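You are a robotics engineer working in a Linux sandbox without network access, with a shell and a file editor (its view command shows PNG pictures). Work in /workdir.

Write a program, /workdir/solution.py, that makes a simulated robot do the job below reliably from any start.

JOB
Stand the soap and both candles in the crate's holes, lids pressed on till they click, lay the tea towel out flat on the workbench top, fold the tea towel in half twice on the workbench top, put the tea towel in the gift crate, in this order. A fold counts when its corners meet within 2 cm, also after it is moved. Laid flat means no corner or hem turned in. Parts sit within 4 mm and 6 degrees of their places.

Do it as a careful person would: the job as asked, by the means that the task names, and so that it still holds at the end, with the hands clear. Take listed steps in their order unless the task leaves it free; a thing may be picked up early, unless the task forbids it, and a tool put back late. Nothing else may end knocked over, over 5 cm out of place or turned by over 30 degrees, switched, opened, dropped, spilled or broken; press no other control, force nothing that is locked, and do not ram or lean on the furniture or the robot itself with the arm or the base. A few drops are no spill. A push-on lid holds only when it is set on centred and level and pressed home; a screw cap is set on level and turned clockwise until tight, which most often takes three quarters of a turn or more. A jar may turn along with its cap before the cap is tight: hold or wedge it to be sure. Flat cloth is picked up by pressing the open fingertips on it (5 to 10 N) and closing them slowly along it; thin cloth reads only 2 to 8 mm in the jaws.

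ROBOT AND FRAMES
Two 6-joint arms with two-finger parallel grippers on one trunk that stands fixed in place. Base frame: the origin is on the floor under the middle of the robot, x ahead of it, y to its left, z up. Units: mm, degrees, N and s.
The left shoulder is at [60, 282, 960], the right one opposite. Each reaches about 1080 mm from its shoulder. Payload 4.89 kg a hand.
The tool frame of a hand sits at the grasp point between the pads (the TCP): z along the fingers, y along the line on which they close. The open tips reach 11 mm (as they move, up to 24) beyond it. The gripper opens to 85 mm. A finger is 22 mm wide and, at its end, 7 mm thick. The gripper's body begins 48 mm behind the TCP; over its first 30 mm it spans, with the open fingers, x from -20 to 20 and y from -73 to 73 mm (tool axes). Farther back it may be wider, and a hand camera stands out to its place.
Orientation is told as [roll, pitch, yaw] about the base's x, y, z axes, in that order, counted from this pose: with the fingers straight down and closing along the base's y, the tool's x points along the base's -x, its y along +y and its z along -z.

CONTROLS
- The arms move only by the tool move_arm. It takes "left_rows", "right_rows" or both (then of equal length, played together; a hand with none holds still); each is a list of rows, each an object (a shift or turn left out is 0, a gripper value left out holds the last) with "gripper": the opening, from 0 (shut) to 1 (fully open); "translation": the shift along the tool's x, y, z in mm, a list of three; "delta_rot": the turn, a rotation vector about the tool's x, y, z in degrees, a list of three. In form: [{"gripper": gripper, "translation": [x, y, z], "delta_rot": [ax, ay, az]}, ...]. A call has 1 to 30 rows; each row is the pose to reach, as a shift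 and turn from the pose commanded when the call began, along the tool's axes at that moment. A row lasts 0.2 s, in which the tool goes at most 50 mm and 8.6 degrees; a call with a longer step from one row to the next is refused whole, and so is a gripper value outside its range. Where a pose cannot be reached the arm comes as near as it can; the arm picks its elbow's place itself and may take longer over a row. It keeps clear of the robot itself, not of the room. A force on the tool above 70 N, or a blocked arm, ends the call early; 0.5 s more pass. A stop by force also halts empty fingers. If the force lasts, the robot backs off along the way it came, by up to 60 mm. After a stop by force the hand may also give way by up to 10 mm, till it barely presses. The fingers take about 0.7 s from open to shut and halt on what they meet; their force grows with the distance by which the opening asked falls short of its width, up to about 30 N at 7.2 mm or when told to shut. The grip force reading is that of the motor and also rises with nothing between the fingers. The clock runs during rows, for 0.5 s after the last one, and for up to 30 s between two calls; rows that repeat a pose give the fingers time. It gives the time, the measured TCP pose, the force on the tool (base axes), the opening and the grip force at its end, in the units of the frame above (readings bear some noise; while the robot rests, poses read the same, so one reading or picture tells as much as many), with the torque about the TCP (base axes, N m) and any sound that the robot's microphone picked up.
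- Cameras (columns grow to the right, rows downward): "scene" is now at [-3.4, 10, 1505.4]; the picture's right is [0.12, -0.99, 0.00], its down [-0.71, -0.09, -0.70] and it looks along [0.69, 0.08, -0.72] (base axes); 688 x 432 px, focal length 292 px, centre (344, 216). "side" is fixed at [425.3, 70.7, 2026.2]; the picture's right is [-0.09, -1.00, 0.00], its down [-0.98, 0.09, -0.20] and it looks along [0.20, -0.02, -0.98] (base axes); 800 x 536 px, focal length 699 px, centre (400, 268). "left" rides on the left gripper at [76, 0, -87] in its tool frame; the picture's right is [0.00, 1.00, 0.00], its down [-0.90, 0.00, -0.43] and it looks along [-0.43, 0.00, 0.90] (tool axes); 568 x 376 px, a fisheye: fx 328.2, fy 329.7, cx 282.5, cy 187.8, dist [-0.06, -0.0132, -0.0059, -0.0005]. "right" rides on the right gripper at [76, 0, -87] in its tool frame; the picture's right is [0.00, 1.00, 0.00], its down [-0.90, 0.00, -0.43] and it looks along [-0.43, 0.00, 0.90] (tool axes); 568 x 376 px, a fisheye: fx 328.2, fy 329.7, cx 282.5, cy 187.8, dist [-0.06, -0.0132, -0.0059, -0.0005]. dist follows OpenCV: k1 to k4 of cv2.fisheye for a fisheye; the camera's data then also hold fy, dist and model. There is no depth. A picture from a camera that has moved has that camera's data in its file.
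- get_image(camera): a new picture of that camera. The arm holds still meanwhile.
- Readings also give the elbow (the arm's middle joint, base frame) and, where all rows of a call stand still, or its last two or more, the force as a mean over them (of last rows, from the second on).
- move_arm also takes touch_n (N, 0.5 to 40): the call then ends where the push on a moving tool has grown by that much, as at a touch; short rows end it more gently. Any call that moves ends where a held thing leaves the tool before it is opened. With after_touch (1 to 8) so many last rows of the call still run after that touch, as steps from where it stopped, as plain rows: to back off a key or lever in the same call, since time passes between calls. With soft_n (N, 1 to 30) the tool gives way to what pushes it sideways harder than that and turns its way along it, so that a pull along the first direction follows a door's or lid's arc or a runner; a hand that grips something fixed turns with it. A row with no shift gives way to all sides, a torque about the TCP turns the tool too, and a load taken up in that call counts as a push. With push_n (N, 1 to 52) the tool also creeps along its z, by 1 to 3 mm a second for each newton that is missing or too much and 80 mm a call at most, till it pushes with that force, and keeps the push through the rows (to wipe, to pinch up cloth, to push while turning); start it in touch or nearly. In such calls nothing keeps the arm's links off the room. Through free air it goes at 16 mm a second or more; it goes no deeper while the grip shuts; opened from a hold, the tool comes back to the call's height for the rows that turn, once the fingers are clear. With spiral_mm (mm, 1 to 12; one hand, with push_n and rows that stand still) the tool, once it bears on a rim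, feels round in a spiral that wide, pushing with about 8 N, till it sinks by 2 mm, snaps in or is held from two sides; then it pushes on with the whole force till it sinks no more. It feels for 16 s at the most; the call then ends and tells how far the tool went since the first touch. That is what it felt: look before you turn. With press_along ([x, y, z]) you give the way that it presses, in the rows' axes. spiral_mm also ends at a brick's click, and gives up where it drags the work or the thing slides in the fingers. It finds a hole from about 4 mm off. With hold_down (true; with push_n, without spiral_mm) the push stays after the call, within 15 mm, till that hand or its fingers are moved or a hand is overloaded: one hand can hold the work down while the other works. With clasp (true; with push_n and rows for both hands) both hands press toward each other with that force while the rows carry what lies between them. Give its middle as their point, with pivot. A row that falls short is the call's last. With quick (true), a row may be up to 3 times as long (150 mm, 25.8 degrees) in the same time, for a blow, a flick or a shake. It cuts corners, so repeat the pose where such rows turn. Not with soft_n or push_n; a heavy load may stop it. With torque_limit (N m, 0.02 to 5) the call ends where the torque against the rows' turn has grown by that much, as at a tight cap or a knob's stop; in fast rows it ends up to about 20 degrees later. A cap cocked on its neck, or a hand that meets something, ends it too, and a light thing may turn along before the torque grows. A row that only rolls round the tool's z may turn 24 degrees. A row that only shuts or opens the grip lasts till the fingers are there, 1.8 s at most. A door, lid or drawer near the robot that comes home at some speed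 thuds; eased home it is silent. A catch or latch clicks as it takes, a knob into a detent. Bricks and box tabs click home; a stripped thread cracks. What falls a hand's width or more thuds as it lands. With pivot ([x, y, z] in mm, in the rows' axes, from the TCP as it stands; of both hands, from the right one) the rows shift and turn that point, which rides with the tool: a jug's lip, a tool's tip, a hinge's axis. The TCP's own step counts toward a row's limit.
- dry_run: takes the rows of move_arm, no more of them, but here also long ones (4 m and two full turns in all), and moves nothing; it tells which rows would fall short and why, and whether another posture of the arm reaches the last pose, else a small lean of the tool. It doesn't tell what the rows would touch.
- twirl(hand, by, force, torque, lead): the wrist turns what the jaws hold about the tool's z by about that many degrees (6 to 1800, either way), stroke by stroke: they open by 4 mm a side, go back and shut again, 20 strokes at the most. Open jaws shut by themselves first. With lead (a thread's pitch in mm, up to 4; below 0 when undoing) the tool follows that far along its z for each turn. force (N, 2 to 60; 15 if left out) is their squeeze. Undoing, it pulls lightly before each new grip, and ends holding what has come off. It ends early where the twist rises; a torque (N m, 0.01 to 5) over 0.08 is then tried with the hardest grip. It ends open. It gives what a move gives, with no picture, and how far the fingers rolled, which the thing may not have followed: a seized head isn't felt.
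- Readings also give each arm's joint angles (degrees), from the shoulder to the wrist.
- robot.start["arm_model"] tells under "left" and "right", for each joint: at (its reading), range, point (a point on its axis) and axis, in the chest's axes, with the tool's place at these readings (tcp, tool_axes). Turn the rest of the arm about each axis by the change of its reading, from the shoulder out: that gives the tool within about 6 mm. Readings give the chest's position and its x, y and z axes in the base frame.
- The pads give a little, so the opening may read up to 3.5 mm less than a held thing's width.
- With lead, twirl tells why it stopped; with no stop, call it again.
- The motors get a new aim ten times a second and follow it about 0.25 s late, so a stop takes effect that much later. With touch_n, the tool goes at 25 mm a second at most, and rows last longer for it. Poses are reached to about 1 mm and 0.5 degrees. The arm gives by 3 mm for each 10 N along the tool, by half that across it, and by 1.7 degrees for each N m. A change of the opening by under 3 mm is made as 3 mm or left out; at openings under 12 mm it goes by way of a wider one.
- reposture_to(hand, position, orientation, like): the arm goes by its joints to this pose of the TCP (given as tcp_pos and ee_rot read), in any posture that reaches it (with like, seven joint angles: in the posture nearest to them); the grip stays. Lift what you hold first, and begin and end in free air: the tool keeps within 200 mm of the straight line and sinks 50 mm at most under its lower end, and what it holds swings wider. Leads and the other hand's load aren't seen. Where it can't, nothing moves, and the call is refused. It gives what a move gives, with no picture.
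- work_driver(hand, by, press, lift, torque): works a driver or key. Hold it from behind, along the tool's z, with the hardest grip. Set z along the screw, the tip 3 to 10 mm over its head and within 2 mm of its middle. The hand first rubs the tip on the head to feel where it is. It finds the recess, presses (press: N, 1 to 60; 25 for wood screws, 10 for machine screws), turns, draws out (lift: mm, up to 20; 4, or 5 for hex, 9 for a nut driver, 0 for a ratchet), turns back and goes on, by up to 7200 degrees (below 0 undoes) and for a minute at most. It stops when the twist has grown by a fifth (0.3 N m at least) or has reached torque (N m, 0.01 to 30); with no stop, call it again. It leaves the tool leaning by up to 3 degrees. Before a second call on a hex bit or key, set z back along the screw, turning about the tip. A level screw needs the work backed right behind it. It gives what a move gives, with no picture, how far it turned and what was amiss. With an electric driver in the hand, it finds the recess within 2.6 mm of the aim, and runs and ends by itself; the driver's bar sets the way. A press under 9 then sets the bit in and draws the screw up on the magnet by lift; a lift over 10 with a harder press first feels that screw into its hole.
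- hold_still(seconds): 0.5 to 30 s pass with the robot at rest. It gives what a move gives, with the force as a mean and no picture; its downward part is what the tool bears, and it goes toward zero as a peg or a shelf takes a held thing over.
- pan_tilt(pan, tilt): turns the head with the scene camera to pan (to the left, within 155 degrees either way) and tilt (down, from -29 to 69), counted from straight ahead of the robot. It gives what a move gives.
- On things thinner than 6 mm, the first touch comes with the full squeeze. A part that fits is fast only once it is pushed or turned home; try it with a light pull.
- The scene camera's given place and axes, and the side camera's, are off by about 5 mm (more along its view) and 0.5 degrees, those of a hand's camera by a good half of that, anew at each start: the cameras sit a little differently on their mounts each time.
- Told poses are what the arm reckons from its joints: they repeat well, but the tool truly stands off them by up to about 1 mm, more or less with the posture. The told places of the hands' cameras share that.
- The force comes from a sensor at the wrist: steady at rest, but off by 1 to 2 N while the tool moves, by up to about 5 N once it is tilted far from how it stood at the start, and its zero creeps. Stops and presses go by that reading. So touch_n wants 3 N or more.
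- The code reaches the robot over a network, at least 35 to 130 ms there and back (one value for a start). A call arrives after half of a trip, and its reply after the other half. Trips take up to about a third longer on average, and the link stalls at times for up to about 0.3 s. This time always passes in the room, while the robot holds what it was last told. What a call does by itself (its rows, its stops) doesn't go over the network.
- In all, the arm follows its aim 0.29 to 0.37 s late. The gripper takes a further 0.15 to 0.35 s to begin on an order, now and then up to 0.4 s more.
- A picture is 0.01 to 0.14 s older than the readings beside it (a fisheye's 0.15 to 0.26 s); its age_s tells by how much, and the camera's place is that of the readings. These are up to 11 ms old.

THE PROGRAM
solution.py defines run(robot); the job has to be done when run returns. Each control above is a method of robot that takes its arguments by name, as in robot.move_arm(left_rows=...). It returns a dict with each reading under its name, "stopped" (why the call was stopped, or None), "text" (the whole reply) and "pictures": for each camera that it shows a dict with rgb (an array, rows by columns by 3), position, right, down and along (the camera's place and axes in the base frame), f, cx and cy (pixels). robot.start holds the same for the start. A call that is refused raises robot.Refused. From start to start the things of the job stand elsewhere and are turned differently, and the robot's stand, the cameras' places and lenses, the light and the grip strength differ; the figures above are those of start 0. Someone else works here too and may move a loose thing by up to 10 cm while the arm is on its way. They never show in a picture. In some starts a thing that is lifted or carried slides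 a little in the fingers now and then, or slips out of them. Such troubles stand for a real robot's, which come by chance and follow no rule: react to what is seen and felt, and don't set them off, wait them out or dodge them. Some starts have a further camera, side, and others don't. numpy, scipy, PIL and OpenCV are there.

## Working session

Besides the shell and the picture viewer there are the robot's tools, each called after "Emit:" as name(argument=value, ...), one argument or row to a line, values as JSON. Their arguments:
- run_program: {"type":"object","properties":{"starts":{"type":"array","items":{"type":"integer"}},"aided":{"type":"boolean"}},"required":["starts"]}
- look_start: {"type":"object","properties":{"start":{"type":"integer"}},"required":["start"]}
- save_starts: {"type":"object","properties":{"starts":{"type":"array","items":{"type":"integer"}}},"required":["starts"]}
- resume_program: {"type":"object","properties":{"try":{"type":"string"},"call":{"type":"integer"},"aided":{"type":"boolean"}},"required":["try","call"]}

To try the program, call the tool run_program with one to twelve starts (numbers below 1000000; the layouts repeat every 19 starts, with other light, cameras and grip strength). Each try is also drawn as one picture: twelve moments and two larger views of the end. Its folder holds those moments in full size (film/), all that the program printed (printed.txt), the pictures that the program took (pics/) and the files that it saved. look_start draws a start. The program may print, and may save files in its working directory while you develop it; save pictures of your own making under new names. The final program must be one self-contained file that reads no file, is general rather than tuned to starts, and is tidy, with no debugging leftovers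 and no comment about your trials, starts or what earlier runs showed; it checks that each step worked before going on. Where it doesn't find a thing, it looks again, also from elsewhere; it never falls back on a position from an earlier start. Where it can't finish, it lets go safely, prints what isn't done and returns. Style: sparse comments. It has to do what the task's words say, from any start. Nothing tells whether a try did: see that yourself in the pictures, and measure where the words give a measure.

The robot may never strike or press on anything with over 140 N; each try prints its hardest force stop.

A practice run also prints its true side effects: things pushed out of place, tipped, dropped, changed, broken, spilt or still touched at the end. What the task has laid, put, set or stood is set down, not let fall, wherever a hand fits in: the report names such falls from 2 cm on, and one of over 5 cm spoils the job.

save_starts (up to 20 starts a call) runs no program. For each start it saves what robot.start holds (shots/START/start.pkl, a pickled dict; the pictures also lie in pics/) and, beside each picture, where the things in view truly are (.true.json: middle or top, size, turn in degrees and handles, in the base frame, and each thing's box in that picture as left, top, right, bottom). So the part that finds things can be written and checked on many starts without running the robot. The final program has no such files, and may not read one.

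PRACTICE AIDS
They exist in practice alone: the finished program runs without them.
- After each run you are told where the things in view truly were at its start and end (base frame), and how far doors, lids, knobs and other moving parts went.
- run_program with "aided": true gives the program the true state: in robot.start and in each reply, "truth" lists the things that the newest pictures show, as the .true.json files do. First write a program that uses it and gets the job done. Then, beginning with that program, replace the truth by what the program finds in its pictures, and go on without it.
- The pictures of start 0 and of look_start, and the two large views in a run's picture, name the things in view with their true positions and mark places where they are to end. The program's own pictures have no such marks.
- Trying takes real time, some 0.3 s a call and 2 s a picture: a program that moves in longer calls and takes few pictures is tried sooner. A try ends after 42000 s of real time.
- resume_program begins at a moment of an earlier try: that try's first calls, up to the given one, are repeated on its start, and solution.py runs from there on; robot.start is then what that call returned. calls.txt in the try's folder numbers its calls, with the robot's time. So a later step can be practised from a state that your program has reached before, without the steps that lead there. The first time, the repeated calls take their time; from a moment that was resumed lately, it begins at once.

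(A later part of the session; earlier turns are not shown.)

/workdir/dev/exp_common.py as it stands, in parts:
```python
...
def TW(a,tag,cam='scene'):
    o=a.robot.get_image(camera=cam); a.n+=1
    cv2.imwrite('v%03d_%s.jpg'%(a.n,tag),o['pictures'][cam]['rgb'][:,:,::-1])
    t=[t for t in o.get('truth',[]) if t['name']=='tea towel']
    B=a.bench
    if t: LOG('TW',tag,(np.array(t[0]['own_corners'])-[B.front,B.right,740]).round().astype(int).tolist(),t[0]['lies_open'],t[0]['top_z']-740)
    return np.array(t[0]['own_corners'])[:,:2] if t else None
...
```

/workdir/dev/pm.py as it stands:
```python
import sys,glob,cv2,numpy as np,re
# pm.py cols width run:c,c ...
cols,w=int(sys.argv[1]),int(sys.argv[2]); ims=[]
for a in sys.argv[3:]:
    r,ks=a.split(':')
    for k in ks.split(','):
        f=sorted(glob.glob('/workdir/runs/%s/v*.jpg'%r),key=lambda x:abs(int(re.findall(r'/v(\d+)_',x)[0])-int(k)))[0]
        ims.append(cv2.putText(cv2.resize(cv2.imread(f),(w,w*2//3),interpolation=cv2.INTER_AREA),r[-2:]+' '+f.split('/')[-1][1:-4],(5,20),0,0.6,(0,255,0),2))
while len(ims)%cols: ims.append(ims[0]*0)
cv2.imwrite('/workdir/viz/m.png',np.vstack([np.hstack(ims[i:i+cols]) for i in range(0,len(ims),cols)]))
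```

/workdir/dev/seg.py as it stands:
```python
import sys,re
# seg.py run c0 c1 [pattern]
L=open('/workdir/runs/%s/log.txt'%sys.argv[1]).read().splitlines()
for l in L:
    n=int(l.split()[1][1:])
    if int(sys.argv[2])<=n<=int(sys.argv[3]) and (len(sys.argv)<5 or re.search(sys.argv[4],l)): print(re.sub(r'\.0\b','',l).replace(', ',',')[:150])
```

Emit:
run_program(
  starts=[40,41,42,43,45,46,47,49,50,51,54,55],
  aided=true,
)

```text
start 40: the program ran to its end; ended at 1527 s after 628 calls; force stops 0; side effects: none; picture: runs/064_start40/film.png
truly, at the start (base frame, mm): green potted candle middle [536.0, 231.0, 770.0], turned -14.0 degrees; green potted candle middle [715.0, 188.0, 770.0], turned -14.0 degrees; purple soap bar middle [619.0, 183.0, 770.0], turned -6.0 degrees; wooden candle lid middle [535.0, 132.0, 756.0], turned -14.0 degrees; wooden candle lid middle [671.0, 99.0, 756.0], turned -14.0 degrees; tea towel middle [647.0, -420.0, 765.0], its own corners [[623.0, -432.0, 741.0], [760.0, -402.0, 741.0], [637.0, -349.0, 777.0], [479.0, -420.0, 741.0]], 18% lying open; workbench top top [647.0, 10.0, 740.0], turned -90.0 degrees; gift crate top [615.0, 164.0, 746.0], turned -14.0 degrees; ribbon rack leaflet middle [851.0, -210.0, 991.0], turned -90.0 degrees; candle pyramid leaflet middle [851.0, 230.0, 991.0], turned -90.0 degrees; gift crate middle [623.0, 198.0, 756.0], turned -14.0 degrees
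truly, at the end (base frame, mm): green potted candle middle [556.0, 330.0, 770.0], turned -10.0 degrees; green potted candle middle [745.0, 284.0, 770.0], turned -14.0 degrees; purple soap bar middle [649.0, 308.0, 770.0], turned -13.0 degrees; wooden candle lid middle [556.0, 330.0, 797.0], turned -13.0 degrees; wooden candle lid middle [745.0, 284.0, 797.0], turned -13.0 degrees; tea towel middle [505.0, -272.0, 733.0], its own corners [[644.0, -511.0, 744.0], [647.0, -39.0, 748.0], [403.0, -53.0, 663.0], [374.0, -455.0, 682.0]], 77% lying open; workbench top top [647.0, 10.0, 740.0], turned -90.0 degrees; gift crate top [615.0, 165.0, 746.0], turned -14.0 degrees; gift crate middle [624.0, 199.0, 756.0], turned -14.0 degrees
Stopped: the time is up
Not done: lay the towel out flat
Not done: fold the towel once
Not done: fold the towel again
Not done: put the towel in the crate

start 41: the program ran to its end; ended at 1460 s after 629 calls; force stops 0; side effects: none; picture: runs/064_start41/film.png
truly, at the start (base frame, mm): green potted candle middle [681.0, 288.0, 770.0], turned -99.0 degrees; green potted candle middle [653.0, 106.0, 770.0], turned -99.0 degrees; purple soap bar middle [640.0, 201.0, 770.0], turned -91.0 degrees; wooden candle lid middle [582.0, 281.0, 756.0], turned -99.0 degrees; wooden candle lid middle [561.0, 142.0, 756.0], turned -99.0 degrees; tea towel middle [733.0, -318.0, 764.0], its own corners [[703.0, -338.0, 741.0], [844.0, -315.0, 741.0], [755.0, -257.0, 764.0], [578.0, -306.0, 741.0]], 18% lying open; workbench top top [698.0, 110.0, 740.0], turned -90.0 degrees; gift crate top [620.0, 204.0, 746.0], turned -99.0 degrees; ribbon rack leaflet middle [901.0, -110.0, 991.0], turned -90.0 degrees; candle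 pyramid leaflet middle [901.0, 330.0, 991.0], turned -90.0 degrees; gift crate middle [655.0, 199.0, 756.0], turned -99.0 degrees
truly, at the end (base frame, mm): green potted candle middle [781.0, 279.0, 770.0], turned -98.0 degrees; green potted candle middle [756.0, 87.0, 770.0], turned -97.0 degrees; purple soap bar middle [769.0, 183.0, 770.0], turned -98.0 degrees; wooden candle lid middle [781.0, 279.0, 797.0], turned -97.0 degrees; wooden candle lid middle [756.0, 87.0, 797.0], turned -98.0 degrees; tea towel middle [556.0, -166.0, 752.0], its own corners [[537.0, -309.0, 741.0], [686.0, -10.0, 745.0], [550.0, 57.0, 742.0], [582.0, -346.0, 741.0]], 33% lying open; workbench top top [698.0, 110.0, 740.0], turned -90.0 degrees; gift crate top [624.0, 203.0, 746.0], turned -97.0 degrees
Stopped: the time is up
Not done: lay the towel out flat
Not done: fold the towel once
Not done: fold the towel again
Not done: put the towel in the crate

start 42: the program ran to its end; ended at 1412 s after 657 calls; force stops 0; side effects: none; picture: runs/064_start42/film.png
truly, at the start (base frame, mm): green potted candle middle [699.0, 239.0, 770.0], turned 86.0 degrees; green potted candle middle [710.0, 422.0, 770.0], turned 86.0 degrees; purple soap bar middle [731.0, 329.0, 770.0], turned 94.0 degrees; wooden candle lid middle [797.0, 255.0, 756.0], turned 86.0 degrees; wooden candle lid middle [805.0, 394.0, 756.0], turned 86.0 degrees; tea towel middle [789.0, -335.0, 765.0], its own corners [[757.0, -355.0, 741.0], [900.0, -317.0, 741.0], [785.0, -273.0, 769.0], [633.0, -347.0, 741.0]], 18% lying open; workbench top top [748.0, 110.0, 740.0], turned -90.0 degrees; gift crate top [751.0, 328.0, 746.0], turned 86.0 degrees; gift crate middle [716.0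, 330.0, 756.0], turned 86.0 degrees; candle pyramid leaflet middle [951.0, 330.0, 991.0], turned -90.0 degrees; ribbon rack leaflet middle [951.0, -110.0, 991.0], turned -90.0 degrees; yellow baby t-shirt middle [778.0, 600.0, 763.0], its own corners (two of the hem, then the upper outer ends) [[834.0, 551.0, 775.0], [682.0, 550.0, 742.0], [764.0, 696.0, 741.0], [853.0, 568.0, 767.0]], the middle of its top edge [845.0, 555.0, 742.0], 25% lying open
truly, at the end (base frame, mm): green potted candle middle [601.0, 239.0, 770.0], turned 87.0 degrees; green potted candle middle [612.0, 434.0, 770.0], turned 101.0 degrees; purple soap bar middle [606.0, 337.0, 770.0], turned 86.0 degrees; wooden candle lid middle [601.0, 239.0, 797.0], turned 87.0 degrees; wooden candle lid middle [612.0, 434.0, 797.0], turned 85.0 degrees; tea towel middle [695.0, -100.0, 742.0], its own corners [[862.0, -217.0, 742.0], [851.0, -213.0, 741.0], [525.0, -194.0, 741.0], [535.0, -221.0, 741.0]], 51% lying open; workbench top top [748.0, 110.0, 740.0], turned -90.0 degrees; gift crate top [752.0, 328.0, 746.0], turned 87.0 degrees; gift crate middle [717.0, 330.0, 756.0], turned 87.0 degrees
Stopped: the time is up
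Not done: fold the towel once
Not done: fold the towel again
Not done: put the towel in the crate

start 43: the program ran to its end; ended at 1538 s after 642 calls; force stops 0; side effects: none; picture: runs/064_start43/film.png
truly, at the start (base frame, mm): green potted candle middle [796.0, 195.0, 770.0], turned -173.0 degrees; green potted candle middle [613.0, 172.0, 770.0], turned -173.0 degrees; purple soap bar middle [701.0, 211.0, 770.0], turned -165.0 degrees; wooden candle lid middle [762.0, 289.0, 756.0], turned -173.0 degrees; wooden candle lid middle [623.0, 271.0, 756.0], turned -173.0 degrees; tea towel middle [722.0, -316.0, 763.0], its own corners [[709.0, -343.0, 741.0], [834.0, -271.0, 741.0], [691.0, -258.0, 777.0], [585.0, -374.0, 741.0]], 18% lying open; workbench top top [748.0, 110.0, 740.0], turned -90.0 degrees; gift crate top [699.0, 230.0, 746.0], turned -173.0 degrees; gift crate middle [703.0, 196.0, 756.0], turned -173.0 degrees; candle pyramid leaflet middle [951.0, 330.0, 991.0], turned -90.0 degrees; ribbon rack leaflet middle [951.0, -110.0, 991.0], turned -90.0 degrees
truly, at the end (base frame, mm): green potted candle middle [813.0, 101.0, 770.0], turned -172.0 degrees; green potted candle middle [620.0, 77.0, 770.0], turned -172.0 degrees; purple soap bar middle [716.0, 89.0, 770.0], turned -173.0 degrees; wooden candle lid middle [813.0, 101.0, 797.0], turned -173.0 degrees; wooden candle lid middle [620.0, 77.0, 797.0], turned -173.0 degrees; tea towel middle [627.0, -159.0, 750.0], its own corners [[615.0, -379.0, 744.0], [547.0, 34.0, 744.0], [783.0, 27.0, 741.0], [556.0, -351.0, 741.0]], 38% lying open; workbench top top [748.0, 110.0, 740.0], turned -90.0 degrees; gift crate top [698.0, 234.0, 746.0], turned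 -173.0 degrees
Stopped: the time is up
Not done: lay the towel out flat
Not done: fold the towel once
Not done: fold the towel again
Not done: put the towel in the crate

start 45: the program ran to its end; ended at 1584 s after 667 calls; force stops 0; side effects: none; picture: runs/064_start45/film.png
truly, at the start (base frame, mm): green potted candle middle [622.0, 48.0, 770.0], turned 88.0 degrees; green potted candle middle [628.0, 232.0, 770.0], turned 88.0 degrees; purple soap bar middle [652.0, 139.0, 770.0], turned 96.0 degrees; wooden candle lid middle [719.0, 67.0, 756.0], turned 88.0 degrees; wooden candle lid middle [725.0, 207.0, 756.0], turned 88.0 degrees; tea towel middle [622.0, -367.0, 764.0], its own corners [[595.0, -389.0, 741.0], [739.0, -345.0, 741.0], [620.0, -302.0, 776.0], [466.0, -385.0, 741.0]], 18% lying open; workbench top top [648.0, 60.0, 740.0], turned -90.0 degrees; gift crate top [672.0, 138.0, 746.0], turned 88.0 degrees; candle pyramid leaflet middle [851.0, 280.0, 991.0], turned -90.0 degrees; gift crate middle [637.0, 140.0, 756.0], turned 88.0 degrees; ribbon rack leaflet middle [851.0, -160.0, 991.0], turned -90.0 degrees; yellow baby t-shirt middle [678.0, 550.0, 763.0], its own corners (two of the hem, then the upper outer ends) [[734.0, 501.0, 775.0], [582.0, 500.0, 742.0], [664.0, 646.0, 741.0], [753.0, 518.0, 767.0]], the middle of its top edge [745.0, 505.0, 742.0], 25% lying open
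truly, at the end (base frame, mm): green potted candle middle [524.0, 44.0, 770.0], turned 89.0 degrees; green potted candle middle [534.0, 238.0, 770.0], turned 88.0 degrees; purple soap bar middle [528.0, 141.0, 770.0], turned 87.0 degrees; wooden candle lid middle [524.0, 44.0, 797.0], turned 88.0 degrees; wooden candle lid middle [534.0, 238.0, 797.0], turned 87.0 degrees; tea towel middle [642.0, -134.0, 745.0], its own corners [[729.0, -241.0, 741.0], [718.0, -249.0, 745.0], [738.0, -230.0, 742.0], [705.0, -238.0, 746.0]], 26% lying open; workbench top top [648.0, 60.0, 740.0], turned -90.0 degrees; gift crate top [674.0, 134.0, 746.0], turned 87.0 degrees
Stopped: the time is up
Not done: fold the towel again
Not done: put the towel in the crate

start 46: the program ran to its end; ended at 719 s after 320 calls; force stops 0; side effects: none; picture: runs/064_start46/film.png
truly, at the start (base frame, mm): green potted candle middle [639.0, 136.0, 770.0], turned 31.0 degrees; green potted candle middle [797.0, 230.0, 770.0], turned 31.0 degrees; purple soap bar middle [732.0, 160.0, 770.0], turned 39.0 degrees; wooden candle lid middle [708.0, 64.0, 756.0], turned 31.0 degrees; wooden candle lid middle [828.0, 136.0, 756.0], turned 31.0 degrees; tea towel middle [735.0, -319.0, 765.0], its own corners [[729.0, -353.0, 741.0], [817.0, -234.0, 741.0], [690.0, -274.0, 768.0], [614.0, -427.0, 741.0]], 19% lying open; workbench top top [748.0, 110.0, 740.0], turned -90.0 degrees; gift crate top [742.0, 143.0, 746.0], turned 31.0 degrees; ribbon rack leaflet middle [951.0, -110.0, 991.0], turned -90.0 degrees; gift crate middle [724.0, 173.0, 756.0], turned 31.0 degrees
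truly, at the end (base frame, mm): green potted candle middle [583.0, 219.0, 770.0], turned 32.0 degrees; green potted candle middle [750.0, 318.0, 770.0], turned 31.0 degrees; purple soap bar middle [666.0, 269.0, 770.0], turned 31.0 degrees; wooden candle lid middle [583.0, 219.0, 797.0], turned 31.0 degrees; wooden candle lid middle [750.0, 318.0, 797.0], turned 30.0 degrees; tea towel middle [736.0, 149.0, 749.0], its own corners [[800.0, 270.0, 749.0], [800.0, 269.0, 747.0], [801.0, 265.0, 752.0], [800.0, 272.0, 750.0]], 26% lying open; workbench top top [748.0, 110.0, 740.0], turned -90.0 degrees; gift crate top [741.0, 143.0, 746.0], turned 31.0 degrees

start 47: the program ran to its end; ended at 1553 s after 683 calls; force stops 0; side effects: none; picture: runs/064_start47/film.png
truly, at the start (base frame, mm): green potted candle middle [597.0, 252.0, 770.0], turned -5.0 degrees; green potted candle middle [780.0, 235.0, 770.0], turned -5.0 degrees; purple soap bar middle [686.0, 217.0, 770.0], turned 3.0 degrees; wooden candle lid middle [610.0, 153.0, 756.0], turned -5.0 degrees; wooden candle lid middle [749.0, 141.0, 756.0], turned -5.0 degrees; tea towel middle [668.0, -346.0, 764.0], its own corners [[649.0, -375.0, 741.0], [758.0, -276.0, 741.0], [639.0, -283.0, 761.0], [532.0, -430.0, 741.0]], 18% lying open; workbench top top [698.0, 110.0, 740.0], turned -90.0 degrees; gift crate top [684.0, 197.0, 746.0], turned -5.0 degrees; candle pyramid leaflet middle [901.0, 330.0, 991.0], turned -90.0 degrees; gift crate middle [687.0, 232.0, 756.0], turned -5.0 degrees; yellow baby t-shirt middle [728.0, 600.0, 763.0], its own corners (two of the hem, then the upper outer ends) [[784.0, 551.0, 775.0], [632.0, 550.0, 742.0], [714.0, 696.0, 741.0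], [803.0, 568.0, 767.0]], the middle of its top edge [795.0, 555.0, 742.0], 25% lying open; ribbon rack leaflet middle [901.0, -110.0, 991.0], turned -90.0 degrees
truly, at the end (base frame, mm): green potted candle middle [597.0, 350.0, 770.0], turned -5.0 degrees; green potted candle middle [791.0, 336.0, 770.0], turned -4.0 degrees; purple soap bar middle [693.0, 343.0, 770.0], turned -4.0 degrees; wooden candle lid middle [597.0, 350.0, 797.0], turned -5.0 degrees; wooden candle lid middle [791.0, 336.0, 798.0], turned -4.0 degrees; tea towel middle [705.0, -112.0, 744.0], its own corners [[795.0, -213.0, 752.0], [786.0, -212.0, 753.0], [785.0, -219.0, 742.0], [790.0, -220.0, 749.0]], 26% lying open; workbench top top [698.0, 110.0, 740.0], turned -90.0 degrees; gift crate top [683.0, 198.0, 746.0], turned -4.0 degrees
Stopped: the time is up
Not done: fold the towel again
Not done: put the towel in the crate

start 49: the program ran to its end; ended at 1433 s after 608 calls; force stops 0; side effects: none; picture: runs/064_start49/film.png
truly, at the start (base frame, mm): green potted candle middle [662.0, 322.0, 770.0], turned 78.0 degrees; green potted candle middle [701.0, 501.0, 770.0], turned 78.0 degrees; purple soap bar middle [708.0, 406.0, 770.0], turned 86.0 degrees; wooden candle lid middle [761.0, 322.0, 756.0], turned 78.0 degrees; wooden candle lid middle [791.0, 459.0, 756.0], turned 78.0 degrees; tea towel middle [721.0, -302.0, 763.0], its own corners [[705.0, -324.0, 741.0], [830.0, -252.0, 741.0], [686.0, -243.0, 775.0], [571.0, -351.0, 741.0]], 19% lying open; workbench top top [697.0, 210.0, 740.0], turned -90.0 degrees; gift crate top [727.0, 402.0, 746.0], turned 78.0 degrees; gift crate middle [693.0, 409.0, 756.0], turned 78.0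 degrees; candle pyramid leaflet middle [901.0, 430.0, 991.0], turned -90.0 degrees; yellow baby t-shirt middle [728.0, 700.0, 763.0], its own corners (two of the hem, then the upper outer ends) [[784.0, 652.0, 775.0], [632.0, 650.0, 742.0], [714.0, 796.0, 741.0], [803.0, 669.0, 767.0]], the middle of its top edge [794.0, 655.0, 742.0], 25% lying open
truly, at the end (base frame, mm): green potted candle middle [563.0, 335.0, 770.0], turned 80.0 degrees; green potted candle middle [600.0, 525.0, 770.0], turned 80.0 degrees; purple soap bar middle [581.0, 429.0, 770.0], turned 79.0 degrees; wooden candle lid middle [563.0, 335.0, 797.0], turned 80.0 degrees; wooden candle lid middle [600.0, 525.0, 797.0], turned 80.0 degrees; tea towel middle [701.0, -5.0, 745.0], its own corners [[794.0, -109.0, 741.0], [777.0, -109.0, 749.0], [777.0, -117.0, 744.0], [760.0, -127.0, 742.0]], 27% lying open; workbench top top [697.0, 210.0, 740.0], turned -90.0 degrees; gift crate top [724.0, 402.0, 746.0], turned 79.0 degrees; gift crate middle [690.0, 408.0, 756.0], turned 79.0 degrees; paint bottle middle [522.0, -536.0, 739.0], turned -163.0 degrees
Stopped: the time is up
Not done: lay the towel out flat
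Not done: fold the towel once
Not done: fold the towel again
Not done: put the towel in the crate

start 50: the program ran to its end; ended at 1551 s after 664 calls; force stops 0; side effects: none; picture: runs/064_start50/film.png
truly, at the start (base frame, mm): green potted candle middle [636.0, 80.0, 770.0], turned 101.0 degrees; green potted candle middle [600.0, 261.0, 770.0], turned 101.0 degrees; purple soap bar middle [645.0, 176.0, 770.0], turned 109.0 degrees; wooden candle lid middle [727.0, 121.0, 756.0], turned 101.0 degrees; wooden candle lid middle [700.0, 258.0, 756.0], turned 101.0 degrees; tea towel middle [651.0, -380.0, 763.0], its own corners [[629.0, -407.0, 741.0], [754.0, -332.0, 741.0], [630.0, -317.0, 773.0], [497.0, -425.0, 741.0]], 18% lying open; workbench top top [648.0, 110.0, 740.0], turned -90.0 degrees; gift crate top [664.0, 180.0, 746.0], turned 101.0 degrees; candle pyramid leaflet middle [851.0, 330.0, 991.0], turned -90.0 degrees; ribbon rack leaflet middle [851.0, -110.0, 991.0], turned -90.0 degrees; gift crate middle [630.0, 173.0, 756.0], turned 101.0 degrees; yellow baby t-shirt middle [678.0, 600.0, 763.0], its own corners (two of the hem, then the upper outer ends) [[734.0, 551.0, 775.0], [582.0, 550.0, 742.0], [664.0, 696.0, 741.0], [753.0, 568.0, 767.0]], the middle of its top edge [745.0, 555.0, 742.0], 25% lying open
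truly, at the end (base frame, mm): green potted candle middle [542.0, 58.0, 770.0], turned 99.0 degrees; green potted candle middle [509.0, 250.0, 770.0], turned 100.0 degrees; purple soap bar middle [525.0, 155.0, 770.0], turned 99.0 degrees; wooden candle lid middle [542.0, 58.0, 797.0], turned 99.0 degrees; wooden candle lid middle [509.0, 250.0, 797.0], turned 99.0 degrees; tea towel middle [510.0, -155.0, 753.0], its own corners [[526.0, -277.0, 741.0], [589.0, 7.0, 743.0], [531.0, -1.0, 762.0], [515.0, -333.0, 741.0]], 28% lying open; workbench top top [648.0, 110.0, 740.0], turned -90.0 degrees; gift crate top [669.0, 179.0, 746.0], turned 100.0 degrees
Stopped: the time is up
Not done: lay the towel out flat
Not done: fold the towel once
Not done: fold the towel again
Not done: put the towel in the crate

start 51: the program ran to its end; ended at 718 s after 318 calls; force stops 0; side effects: none; picture: runs/064_start51/film.png
truly, at the start (base frame, mm): green potted candle middle [668.0, 474.0, 770.0], turned -90.0 degrees; green potted candle middle [668.0, 290.0, 770.0], turned -90.0 degrees; purple soap bar middle [641.0, 382.0, 770.0], turned -82.0 degrees; wooden candle lid middle [571.0, 452.0, 756.0], turned -90.0 degrees; wooden candle lid middle [571.0, 312.0, 756.0], turned -90.0 degrees; tea towel middle [602.0, -181.0, 763.0], its own corners [[572.0, -201.0, 741.0], [717.0, -156.0, 741.0], [585.0, -120.0, 777.0], [432.0, -200.0, 741.0]], 19% lying open; workbench top top [648.0, 210.0, 740.0], turned -90.0 degrees; gift crate top [621.0, 382.0, 746.0], turned -90.0 degrees; ribbon rack leaflet middle [851.0, -10.0, 991.0], turned -90.0 degrees; gift crate middle [656.0, 382.0, 756.0], turned -90.0 degrees; candle pyramid leaflet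 middle [851.0, 430.0, 991.0], turned -90.0 degrees
truly, at the end (base frame, mm): green potted candle middle [766.0, 481.0, 770.0], turned -90.0 degrees; green potted candle middle [768.0, 286.0, 770.0], turned -90.0 degrees; purple soap bar middle [766.0, 384.0, 770.0], turned -90.0 degrees; wooden candle lid middle [766.0, 481.0, 797.0], turned -89.0 degrees; wooden candle lid middle [768.0, 286.0, 797.0], turned -89.0 degrees; tea towel middle [627.0, 383.0, 749.0], its own corners [[547.0, 494.0, 748.0], [550.0, 496.0, 747.0], [548.0, 493.0, 752.0], [544.0, 495.0, 749.0]], 26% lying open; workbench top top [648.0, 210.0, 740.0], turned -90.0 degrees; gift crate top [621.0, 382.0, 746.0], turned -90.0 degrees; thread spool middle [490.0, -576.0, 935.0], turned -179.0 degrees; paint bottle middle [472.0, -536.0, 739.0], turned -163.0 degrees

start 54: the program ran to its end; ended at 1675 s after 700 calls; force stops 0; side effects: none; picture: runs/064_start54/film.png
truly, at the start (base frame, mm): green potted candle middle [767.0, 412.0, 770.0], turned -90.0 degrees; green potted candle middle [767.0, 228.0, 770.0], turned -90.0 degrees; purple soap bar middle [740.0, 320.0, 770.0], turned -82.0 degrees; wooden candle lid middle [670.0, 390.0, 756.0], turned -90.0 degrees; wooden candle lid middle [670.0, 250.0, 756.0], turned -90.0 degrees; tea towel middle [819.0, -371.0, 763.0], its own corners [[801.0, -394.0, 741.0], [916.0, -300.0, 741.0], [780.0, -311.0, 772.0], [704.0, -457.0, 741.0]], 18% lying open; workbench top top [798.0, 110.0, 740.0], turned -90.0 degrees; gift crate top [720.0, 320.0, 746.0], turned -90.0 degrees; gift crate middle [755.0, 320.0, 756.0], turned -90.0 degrees; candle pyramid leaflet middle [1001.0, 330.0, 991.0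], turned -90.0 degrees; yellow baby t-shirt middle [828.0, 600.0, 763.0], its own corners (two of the hem, then the upper outer ends) [[884.0, 552.0, 775.0], [732.0, 550.0, 742.0], [814.0, 696.0, 741.0], [903.0, 569.0, 767.0]], the middle of its top edge [894.0, 555.0, 742.0], 25% lying open
truly, at the end (base frame, mm): green potted candle middle [866.0, 417.0, 770.0], turned -90.0 degrees; green potted candle middle [866.0, 223.0, 770.0], turned -90.0 degrees; purple soap bar middle [866.0, 320.0, 770.0], turned -90.0 degrees; wooden candle lid middle [866.0, 417.0, 797.0], turned -89.0 degrees; wooden candle lid middle [866.0, 223.0, 797.0], turned -90.0 degrees; tea towel middle [685.0, -117.0, 748.0], its own corners [[774.0, 78.0, 766.0], [810.0, -329.0, 741.0], [642.0, -349.0, 749.0], [630.0, 98.0, 762.0]], 50% lying open; workbench top top [798.0, 110.0, 740.0], turned -90.0 degrees; gift crate top [720.0, 320.0, 746.0], turned -90.0 degrees; gift crate middle [755.0, 320.0, 756.0], turned -90.0 degrees
Stopped: the time is up
Not done: lay the towel out flat
Not done: fold the towel once
Not done: fold the towel again
Not done: put the towel in the crate

start 55: the program ran to its end; ended at 1456 s after 608 calls; force stops 0; side effects: none; picture: runs/064_start55/film.png
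truly, at the start (base frame, mm): green potted candle middle [629.0, 197.0, 770.0], turned -48.0 degrees; green potted candle middle [753.0, 60.0, 770.0], turned -48.0 degrees; purple soap bar middle [671.0, 111.0, 770.0], turned -40.0 degrees; wooden candle lid middle [572.0, 116.0, 756.0], turned -48.0 degrees; wooden candle lid middle [666.0, 12.0, 756.0], turned -48.0 degrees; tea towel middle [715.0, -431.0, 765.0], its own corners [[697.0, -460.0, 741.0], [823.0, -387.0, 741.0], [679.0, -371.0, 772.0], [578.0, -487.0, 741.0]], 17% lying open; workbench top top [698.0, 60.0, 740.0], turned -90.0 degrees; gift crate top [656.0, 97.0, 746.0], turned -48.0 degrees; gift crate middle [682.0, 121.0, 756.0], turned -48.0 degrees; candle pyramid leaflet middle [901.0, 280.0, 991.0], turned -90.0 degrees; ribbon rack leaflet middle [901.0, -160.0, 991.0], turned -90.0 degrees
truly, at the end (base frame, mm): green potted candle middle [698.0, 270.0, 770.0], turned -46.0 degrees; green potted candle middle [829.0, 126.0, 770.0], turned -47.0 degrees; purple soap bar middle [764.0, 197.0, 770.0], turned -48.0 degrees; wooden candle lid middle [698.0, 270.0, 797.0], turned -47.0 degrees; wooden candle lid middle [829.0, 125.0, 798.0], turned -47.0 degrees; tea towel middle [560.0, -211.0, 736.0], its own corners [[447.0, -428.0, 670.0], [459.0, 35.0, 712.0], [709.0, -70.0, 780.0], [705.0, -437.0, 741.0]], 71% lying open; workbench top top [698.0, 60.0, 740.0], turned -90.0 degrees; gift crate top [656.0, 99.0, 746.0], turned -47.0 degrees
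Stopped: the time is up
Not done: lay the towel out flat
Not done: fold the towel once
Not done: fold the towel again
Not done: put the towel in the crate
```

```bash
cd /workdir; python3 dev/story.py 064 | sed 's/!towel_could_not_be_laid_ !time_is_up//; s/towel_does_not_lie_as_it/BAD/g'
```

```text
40 
    236 c115 H30 n44 n40 n42 S527 X S439 Lc170(13,21,278,286) o248[18,25] Fc189:329/477,3,4 FOLD FOLD FOLD 
    770 c325 H29 n4 n3 n6 S556 X S435 Lc380(24,34,280,306) o242[20,26] Fc408:327/474,3,4 FOLD FOLD FOLD 
    1361 c561 H27 t2 S568 X S402 Lc603(24,26,278,298) o200[17,26] 
41 
    215 c114 H33 t40 S502 X S427 Lc157(18,19,277,286) o286[9,15] Fc185:329/478,3,4 FOLD FOLD !BAD !BAD 
    559 c271 H113 n3 n3 n3 S459 X S497 X S474 Lc354(51,214,276,288) o345[-38,-17] 
    862 c388 H27 t1 S494 X S445 Lc431(29,240,284,284) o307[-38,-0.2] 
    1015 c452 H21 t1 S565 X S441 Lc494(20,93,285,291) o302[-22,14] !towel_slipped_out 
    1214 c530 H34 t37 !towel_is_not_where_it_wa 
    1291 c561 H129 t47 S450 X S483 Lc604(73,170,181,276) o354[-38,-29] 
42 
    207 c104 H31 n1 n5 n6 S494 X S412 Lc161(16,17,276,305) o271[6,18] Fc208:325/451,14,8 !towel_is_not_where_it_wa Fc233:328/453,6,6 S463 Lc265(5,12,280,289) o336[10,16] Fc284:328/475,4,4 FOLD !stopped_in_row_3_(left_hand) !there_is_no_room_to_carry_th !stopped_in_row_11_(left_hand Fc302:311/424,88,39 !BAD Fc337:310/422,88,38 !towel_slipped_out 
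    801 c375 H36 t65 S527 X S459 Lc416(20,88,212,278) o330[-38,16] S463 Lc450(10,14,284,287) o336[5,13] Fc478:329/477,3,4 FOLD !stopped_in_row_4_(left_hand) Fc498:323/411,37,9 !BAD Fc521:322/411,36,8 S457 Lc544(6,21,279,279) o328[15,20] Fc563:329/477,3,4 FOLD !BAD !BAD !time_is_up
43 
    230 c118 H107 n31 n6 n27 S416 X S403 Lc175(49,276,277,283) o260[-38,-38] 
    429 c196 H98 t2 S490 X S476 Lc239(41,96,199,276) o352[-38,-15.5] S466 Lc273(13,15,291,302) o339[-9,9] S460 Lc307(10,14,282,291) o333[-6,11] S471 Lc339(13,14,289,301) o346[-8,10] 
    844 c363 H30 t12 S449 X S452 Lc408(41,264,274,308) o321[-38,-11] 
    1010 c429 H20 t2 S521 X S443 Lc470(37,209,287,288) o310[-38,-8] 
    1162 c492 H75 n2 n2 n22 S419 X S444 Lc549(54,265,272,280) o311[-38,-38] 
    1372 c573 H16 t47 S442 X S445 Lc616(51,261,270,297) o315[-38,-22] 
45 
    247 c117 H34 n34 n33 n40 S510 X S429 Lc176(18,18,277,286) o255[11,20] Fc204:328/478,3,4 FOLD !towel_slipped_out Fc223:330/440,12,9 !BAD Fc246:330/440,11,8 S474 Lc267(5,18,261,278) o319[15,24] Fc286:328/476,3,5 FOLD FOLD !BAD !BAD 
    896 c394 H20 n115 n115 t110 S492 X S360 Lc452(1,70,152,275) o171[-38,-31.1] 
    1134 c483 H94 t3 
    1196 c506 H28 n1 n1 t9 S559 X S446 Lc561(22,26,274,279) o279[21,25] Fc580:328/474,6,4 FOLD FOLD !BAD !BAD !time_is_up
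46 
    242 c123 H34 t3 S537 X S430 Lc164(20,25,278,300) o295[13,20] Fc192:328/477,2,4 FOLD FOLD FOLD
47 
    221 c114 H37 n1 n1 n6 S476 X S430 Lc171(22,22,277,293) o287[19,31] Fc199:326/480,3,5 FOLD FOLD !upper_half_reaches_over_ !BAD 
    610 c283 H14 t3 S564 X S450 Lc327(1,20,275,293) o313[42,50] Fc355:328/479,3,3 FOLD !BAD !BAD 
    903 c418 H169 n4 n4 n6 
    1006 c454 H36 n182 n175 n122 
    1117 c490 H150 t4 !no_corner_of_towel_was_c 
    1198 c528 H33 n18 t46 S538 X S445 Lc576(23,25,276,287) o308[34.2,42] Fc595:329/475,3,4 FOLD FOLD !upper_half_reaches_over_ !BAD !time_is_up
49 
    264 c131 H30 n18 n23 t75 S417 X S462 Lc190(34,188,218,254) o270[-38,-25] 
    491 c214 H7 n5 n2 n1 S532 X S444 Lc269(22,92,276,298) o240[-25,6.8] S466 Lc307(10,14,281,287) o276[5,11] Fc354:326/480,3,13 !towel_slipped_out 
    958 c401 H30 n9 n9 n16 S550 X S444 Lc457(18,19,274,285) o240[11,21] Fc494:326/480,3,6 FOLD FOLD !BAD !BAD 
50 
    224 c115 H36 t1 
    290 c139 H27 t7 S541 X S441 Lc182(17,23,276,294) o295[10.8,18] Fc201:328/476,4,5 FOLD FOLD FOLD 
    760 c336 H25 t1 S551 X S447 Lc377(16,22,275,288) o301[12,20] Fc405:328/476,3,4 FOLD FOLD FOLD 
    1247 c540 H53 t6 
    1302 c561 H83 n46 t62 
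    1384 c590 H98 t3 S461 X S476 Lc639(88,157,190,277) o348[-38,-38] 
51 
    230 c116 H33 n45 n47 t3 S540 X S411 Lc172(15,21,280,289) o285[21,27] Fc200:326/477,3,3 FOLD FOLD FOLD
54 
    202 c105 H19 t1 
    273 c128 H9 t14 S511 X S415 Lc172(28,212,275,280) o275[-38,10] 
    467 c204 H28 t0 S553 X S441 Lc245(15,20,275,295) o311[2,23] Fc273:326/480,3,4 FOLD !BAD !BAD 
    873 c381 H167 t3 
    928 c403 H20 n21 t31 S554 X S448 Lc451(16,52,280,296) o317[8,24] Fc479:327/477,3,4 FOLD !BAD !BAD 
    1364 c588 H13 n59 n52 n64 
    1475 c624 H74 n3 n43 t1 S470 X S424 Lc683(22,87,279,291) o289[-11,20] 
55 
    251 c120 H38 t2 
    315 c142 H23 t3 S527 X S543 X S525 X !hands_are_not_on_a_long_ 
    538 c237 H29 n2 n2 n4 S484 X S349 Lc294(36,191,237,289) o165[-38,-13] 
    750 c318 H133 t74 S430 !towel_shows_a_long_edge S562 X S377 Lc394(20,52,280,281) o197[10,18] Fc432:325/401,11,17 
    1052 c444 H29 t3 S526 X S375 Lc485(19,34,277,301) o199[9,16] Fc529:324/418,14,21 
    1287 c539 H5 t6 S582 X S450 Lc583(18,24,275,288) o293[14,22] 
```

```bash
cd /workdir; cat > dev/folds.py <<'EOF'
import sys,re,glob,ast,numpy as np,itertools
def cs(l): return np.array(ast.literal_eval(l[l.index('[['):l.index(']]')+2]),float)
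for d in sorted(glob.glob('/workdir/runs/%s_start*'%sys.argv[1])):
    L=open(d+'/log.txt').read().splitlines(); on=False; last=None; fr=''; seen=0
    for i,l in enumerate(L):
        w=l.split(' ',3)+['']
        if ' TW survey' in l or ' TW packed' in l: last=l
        p=lambda a,b,n=2:(c[a]-c[b])[:n].astype(int).tolist()
        if w[2]=='frame':
            fr=re.sub(r'\.\d','',w[3][w[3].index(']')+2:]).replace(', ',',').replace('skew ','').replace('stray ','').replace('blunt ','').replace('hearts ','')
            fr=re.sub(r',\w+,\w+\]$',']',fr)
            if on and not seen:
                c=cs(last)
                print('    ',last.split()[1],last.split()[3][0],str([p(0,1),p(3,2),p(0,3)]).replace(' ',''),'top',last.split()[-1][:-2],fr)
        if w[2]=='line': seen=0
        if w[2]=='line' and not on:
            on=True; c=cs(last); print(d[-2:],w[0],w[1],w[3].replace(' ',''))
        if on and ' TW hung' in l: hung=l
        if on and ' TW shaken' in l:
            o=[]
            for x in (hung,l): c=cs(x); o.append(str([p(0,1,3),p(3,2,3)]).replace(' ',''))
            print('       hung',*o)
        if on and w[2] in('TROUBLE','over') and not seen: print('      ',w[1],w[2],w[3][:70]); seen=w[2]=='TROUBLE'
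        if w[2]=='STATE': on=False
EOF
python3 dev/folds.py 064
```

```text
40 436 c189 180(0,180)(-10,10)(36,35,(-10,20))
       hung [[4,-15,8],[-10,-11,10]] [[4,-13,8],[-11,-17,11]]
     c215 s [[3,-1],[2,-3],[327,2]] top 8 [332,237,329,240] 4 3 [3,3,1,1] [1,5]
     c246 s [[2,-1],[8,-2],[1,-3]] top 15 [164,240,164,242] 3 3 [3,0,1,1] [5,5]
       c246 over [5.8, 9.0]
     c258 s [[-2,1],[-7,3],[-2,4]] top 13 [163,241,166,241] 2 2 [2,2,2,1] [5,6]
     c295 p [[-2,1],[-2,2],[0,0]] top 26 [152,241,147,241] 5 4 [3,2,1,2] [2,7]
40 992 c408 180(0,180)(-10,10)(36,35,(-10,20))
       hung [[-14,14,-8],[-9,4,-9]] [[-19,15,-9],[-9,2,-10]]
     c452 s [[-12,1],[-6,-2],[-329,5]] top 17 [335,237,329,239] 2 4 [5,3,1,1] [4,5]
     c483 s [[-10,0],[-7,-3],[0,6]] top 14 [169,237,164,243] 3 2 [4,2,0,2] [5,7]
       c483 over [7.0, 6.0]
     c495 s [[9,0],[7,3],[0,-6]] top 13 [161,241,171,239] 2 2 [0,0,3,3] [3,7]
     c532 p [[3,1],[7,1],[-7,-2]] top 32 [153,246,139,232] 1 4 [1,4,3,1] [6,7]
41 386 c185 179(0,180)(-10,10)(36,35,(-10,20))
       hung [[10,-4,10],[-2,-12,6]] [[8,-12,10],[-2,-14,7]]
     c211 s [[6,2],[6,-4],[326,2]] top 11 [336,237,330,241] 2 4 [7,4,1,1] [3,6]
     c242 s [[4,2],[16,-6],[-4,-10]] top 18 [174,246,160,240] 9 3 [4,5,3,0] [7,14]
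       c242 TROUBLE the towel does not lie as it should
42 615 c284 180(0,180)(-10,10)(36,35,(-10,20))
       c294 TROUBLE stopped in row 3 (left hand): the held thing left the tool; the comman
42 1047 c478 180(0,180)(-10,10)(36,35,(-10,20))
       c488 TROUBLE stopped in row 4 (left hand): the held thing left the tool; the comman
42 1222 c563 -180(0,180)(-10,10)(36,35,(-10,20))
       hung [[-2,-18,3],[-4,-8,5]] [[-4,-26,2],[-2,-18,4]]
     c616 s [[12,-4],[10,-26],[328,0]] top 17 [338,239,322,245] 2 11 [11,4,3,4] [5,7]
       c616 TROUBLE the towel does not lie as it should
45 474 c204 180(0,180)(-10,10)(36,35,(-10,20))
       c215 TROUBLE the towel slipped out
45 656 c286 -180(0,180)(-10,10)(36,35,(-10,20))
       hung [[2,-5,7],[8,-2,6]] [[0,-5,7],[8,-2,6]]
     c321 s [[6,1],[6,-11],[326,-7]] top 27 [332,239,325,238] 0 4 [6,4,0,0] [0,5]
     c352 s [[4,1],[166,-138],[-4,-6]] top 40 [167,241,161,242] 2 6 [9,4,2,2] [5,6]
       c352 over [-0.4, 7.5]
     c364 s [[-6,-2],[-168,133],[2,6]] top 38 [160,241,168,240] 3 7 [0,2,5,3] [6,23]
       c364 TROUBLE the towel does not lie as it should
45 1396 c580 -180(0,180)(-10,10)(36,35,(-10,20))
       hung [[12,30,-7],[6,6,-6]] [[12,31,-5],[6,2,-7]]
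     c606 s [[14,3],[10,-4],[326,7]] top 20 [337,240,329,236] 4 7 [5,7,2,9] [3,5]
     c637 s [[10,8],[-32,-8],[24,-3]] top 30 [172,248,162,238] 0 7 [3,11,4,1] [8,20]
       c637 TROUBLE the towel does not lie as it should
46 413 c192 180(0,180)(-10,10)(36,35,(-10,20))
       hung [[0,-4,-1],[-4,-12,6]] [[0,-4,1],[4,-16,8]]
     c227 s [[2,-4],[2,-6],[326,-8]] top 12 [332,240,329,240] 1 3 [4,2,1,1] [1,5]
     c258 s [[2,-2],[8,-4],[-4,0]] top 13 [170,241,165,241] 4 3 [4,1,0,2] [4,9]
       c258 over [9.0, 7.3]
     c270 s [[0,2],[-10,4],[6,0]] top 13 [166,240,167,240] 2 2 [0,2,3,1] [3,8]
     c307 p [[-2,0],[-8,2],[2,0]] top 20 [162,240,162,236] 1 2 [1,3,1,2] [1,6]
47 435 c199 179(0,180)(-10,10)(36,35,(-10,20))
       hung [[12,-4,15],[4,-6,5]] [[16,-6,18],[0,-8,7]]
     c225 s [[10,6],[10,-4],[324,6]] top 18 [337,237,332,241] 0 6 [7,6,8,1] [5,8]
     c256 s [[8,2],[8,-8],[-4,4]] top 25 [171,242,166,241] 7 7 [4,2,2,2] [3,9]
       c256 over [4.4, 31.2]
       c256 TROUBLE the upper half reaches over the lower one
47 775 c355 -179(0,180)(-10,10)(36,35,(-10,20))
       hung [[4,22,-7],[18,20,-6]] [[2,16,-6],[14,20,-3]]
     c390 s [[0,-2],[-4,10],[326,-16]] top 21 [330,240,323,234] 7 11 [4,4,1,16] [2,3]
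       c390 TROUBLE the towel does not lie as it should
47 1368 c595 -180(0,180)(-10,10)(36,35,(-10,20))
       hung [[-4,-16,2],[0,-26,12]] [[-10,-4,4],[-2,-30,13]]
     c621 s [[-2,-2],[-8,8],[-318,-8]] top 25 [329,239,329,241] 1 3 [3,4,2,1] [1,5]
     c652 s [[8,-2],[6,0],[4,6]] top 20 [167,236,163,243] 1 4 [2,1,2,3] [5,6]
       c652 over [34.5, 14.8]
       c652 TROUBLE the upper half reaches over the lower one
49 1191 c494 -1(180,0)(10,-10)(36,35,(20,-10))
       hung [[-8,-6,7],[-14,-2,1]] [[-6,-6,8],[-14,-4,1]]
     c546 s [[-6,-2],[-6,-6],[-326,0]] top 10 [335,242,330,239] 0 5 [4,7,1,0] [3,4]
     c577 s [[16,0],[-18,-10],[34,18]] top 24 [177,248,161,240] 4 11 [4,15,2,1] [8,14]
       c577 TROUBLE the towel does not lie as it should
50 436 c201 0(180,0)(10,0)(36,35,(20,0))
       hung [[4,12,-4],[8,10,-7]] [[5,18,-2],[10,14,-8]]
     c227 s [[3,4],[2,0],[326,4]] top 12 [331,240,329,240] 1 4 [4,4,2,0] [1,3]
     c258 s [[3,4],[-14,0],[13,-2]] top 17 [167,239,162,241] 0 4 [3,5,0,2] [5,5]
       c258 over [13.0, 7.5]
     c270 s [[-3,-4],[14,0],[-13,2]] top 16 [164,239,165,242] 0 3 [1,2,2,5] [5,6]
     c307 p [[1,0],[1,-4],[-1,4]] top 31 [149,243,130,242] 12 4 [5,3,3,3] [1,4]
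50 926 c405 1(180,0)(10,0)(36,35,(20,0))
       hung [[-9,4,8],[-2,-24,-2]] [[-10,4,8],[-4,-26,-4]]
     c431 s [[-4,-2],[-8,-6],[-324,0]] top 16 [333,241,330,240] 5 5 [2,6,2,1] [3,5]
     c462 s [[18,-2],[-5,-4],[6,6]] top 25 [165,241,165,240] 0 5 [3,5,0,2] [5,10]
       c462 over [5.6, 7.9]
     c474 s [[-18,2],[5,4],[-7,-6]] top 23 [164,239,166,242] 0 3 [1,1,2,5] [6,9]
     c511 p [[-12,-2],[2,6],[-14,-6]] top 28 [144,244,160,235] 7 4 [0,2,4,4] [6,7]
51 444 c200 -1(180,0)(10,-10)(36,35,(20,-10))
       hung [[0,-2,10],[8,-8,7]] [[4,0,11],[4,-7,7]]
     c226 s [[2,2],[4,-1],[326,2]] top 8 [332,238,329,240] 0 2 [3,3,0,1] [1,7]
     c257 s [[2,2],[10,1],[-6,-2]] top 15 [171,239,162,243] 2 3 [4,4,1,1] [5,7]
       c257 over [8.2, 7.9]
     c269 s [[-2,-2],[-10,0],[4,2]] top 14 [164,241,168,238] 1 3 [0,0,3,3] [4,6]
     c306 p [[-4,-2],[-4,2],[4,-1]] top 20 [162,241,168,235] 0 2 [0,0,2,1] [1,11]
54 642 c273 180(0,180)(-30,20)(12,35,(-30,30))
       hung [[-30,-30,15],[-18,-10,4]] [[-30,-32,17],[-22,-10,4]]
     c326 s [[-18,8],[-18,-8],[-326,14]] top 28 [339,241,334,233] 4 7 [8,9,1,10] [9,11]
       c326 TROUBLE the towel does not lie as it should
54 1134 c479 -178(0,180)(-30,20)(12,35,(-30,30))
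       hung [[-34,8,26],[-18,-14,4]] [[-30,4,22],[-18,-14,4]]
     c532 s [[-18,20],[-18,-2],[-322,22]] top 15 [331,239,332,239] 1 4 [5,3,1,5] [9,18]
       c532 TROUBLE the towel does not lie as it should
```

```bash
cd /workdir; python3 dev/pm.py 3 600 064_start40:295,532 064_start50:307,511 064_start46:307 064_start51:306; for a in "40 262 296" "50 274 308" "51 274 307"; do set -- $a; python3 dev/seg.py 064_start$1 $2 $3 | cut -c1-170; echo; done
```

```text
615 c262 wiped [[1.1,-0.5,3.8],[1.2,-0.2,2.9]] [[2,0,6],[3,0,5]]
622 c267 TW survey [[-25,559,-21],[-23,559,-22],[-31,552,2],[-34,556,-9]] 0.2 13
622 c267 edge [-0.1,0.8] 89.2 2.2
622 c267 bring [0,0]
628 c270 slide [-0,0.1] 0
628 c270 line 90 (0,0) (-10,20) (12,24,(-10,20))
636 c275 edges 524 1
650 c279 TW stood [[5,550,46],[3,551,40],[13,546,43],[9,548,47]] 0.2 51
652 c281 TW pinch [[23,552,42],[20,552,36],[25,548,41],[25,551,43]] 0.2 51
665 c284 slack 7 [[-0.4,-2.1,-0.1],[1.1,2.3,0]] [4.1,4.1]
665 c285 TW hung [[273,896,233],[273,895,227],[275,891,234],[273,894,235]] 0 244
672 c287 TW down [[119,903,43],[121,903,37],[120,899,45],[119,902,46]] 0.2 55
689 c295 TW packed [[101,907,8],[103,906,7],[103,905,14],[101,907,10]] 0.2 26
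689 c295 frame [75.7,80.6] [152.5,241,147.4,241.6] skew 5 stray 4.2 blunt [3.7,2.6,1.7,2.5] hearts [2.2,7.6,inf,inf]

613 c274 wiped [[1.4,-0.3,4.2],[1.2,-0,3.1]] [[2,1,4],[2,-0,6]]
620 c279 TW survey [[-27,488,-18],[-28,490,-12],[-32,486,-11],[-26,484,5]] 0.2 14
620 c279 edge [0.9,0.3] 88.6 0.3
620 c279 bring [0,0]
629 c282 slide [-0.4,0] 0.1
629 c282 line 90 (0,0) (0,10) (36,0,(0,10))
637 c287 edges 491 0.9
651 c291 TW stood [[3,482,40],[6,482,42],[12,476,46],[14,478,39]] 0.2 55
654 c293 TW pinch [[21,480,37],[22,482,39],[25,476,44],[25,476,42]] 0.2 56
667 c296 slack 10.1 [[-1.1,-3.2,0.9],[-0.9,1.2,0.8]] [4.5,10.8]
667 c297 TW hung [[327,898,223],[326,900,225],[323,896,231],[325,896,231]] 0.1 246
673 c299 TW down [[192,900,42],[193,900,44],[194,896,50],[195,896,49]] 0.2 63
689 c307 TW packed [[160,902,7],[159,902,9],[160,902,10],[161,898,15]] 0.2 31
689 c307 frame [144.3,75.1] [149.4,243.5,130.2,242.1] skew 12.7 stray 4.5 blunt [5.8,3.8,3.7,3.5] hearts [1.4,4.1,inf,inf]

629 c278 TW survey [[-28,446,-15],[-26,448,-15],[-30,445,0],[-36,445,-12]] 0.2 15
629 c278 edge [0,1.1] 88.7 5.2
629 c278 bring [0,0]
636 c281 slide [0.2,0.1] -0
636 c281 line 90 (0,0) (0,0) (36,24,(0,0))
643 c286 edges 564 0.9
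657 c290 TW stood [[6,441,41],[2,444,35],[12,440,43],[8,439,48]] 0.2 48
658 c292 TW pinch [[22,441,38],[18,443,32],[26,438,44],[26,439,45]] 0.2 45
672 c295 slack 5.7 [[-0.6,-1.8,0.7],[0.6,0.5,1]] [4.4,4.1]
672 c296 TW hung [[256,899,222],[260,902,217],[252,897,232],[252,898,231]] 0.1 232
677 c298 TW down [[112,903,40],[114,905,34],[110,900,50],[110,901,50]] 0.2 50
694 c306 TW packed [[92,906,8],[96,908,7],[92,905,12],[88,907,9]] 0.3 20
694 c306 frame [92,80.4] [162.7,241.4,168.1,235.1] skew 0.2 stray 2.6 blunt [0.3,0.9,2.2,1.7] hearts [1,11.2,inf,inf]
```

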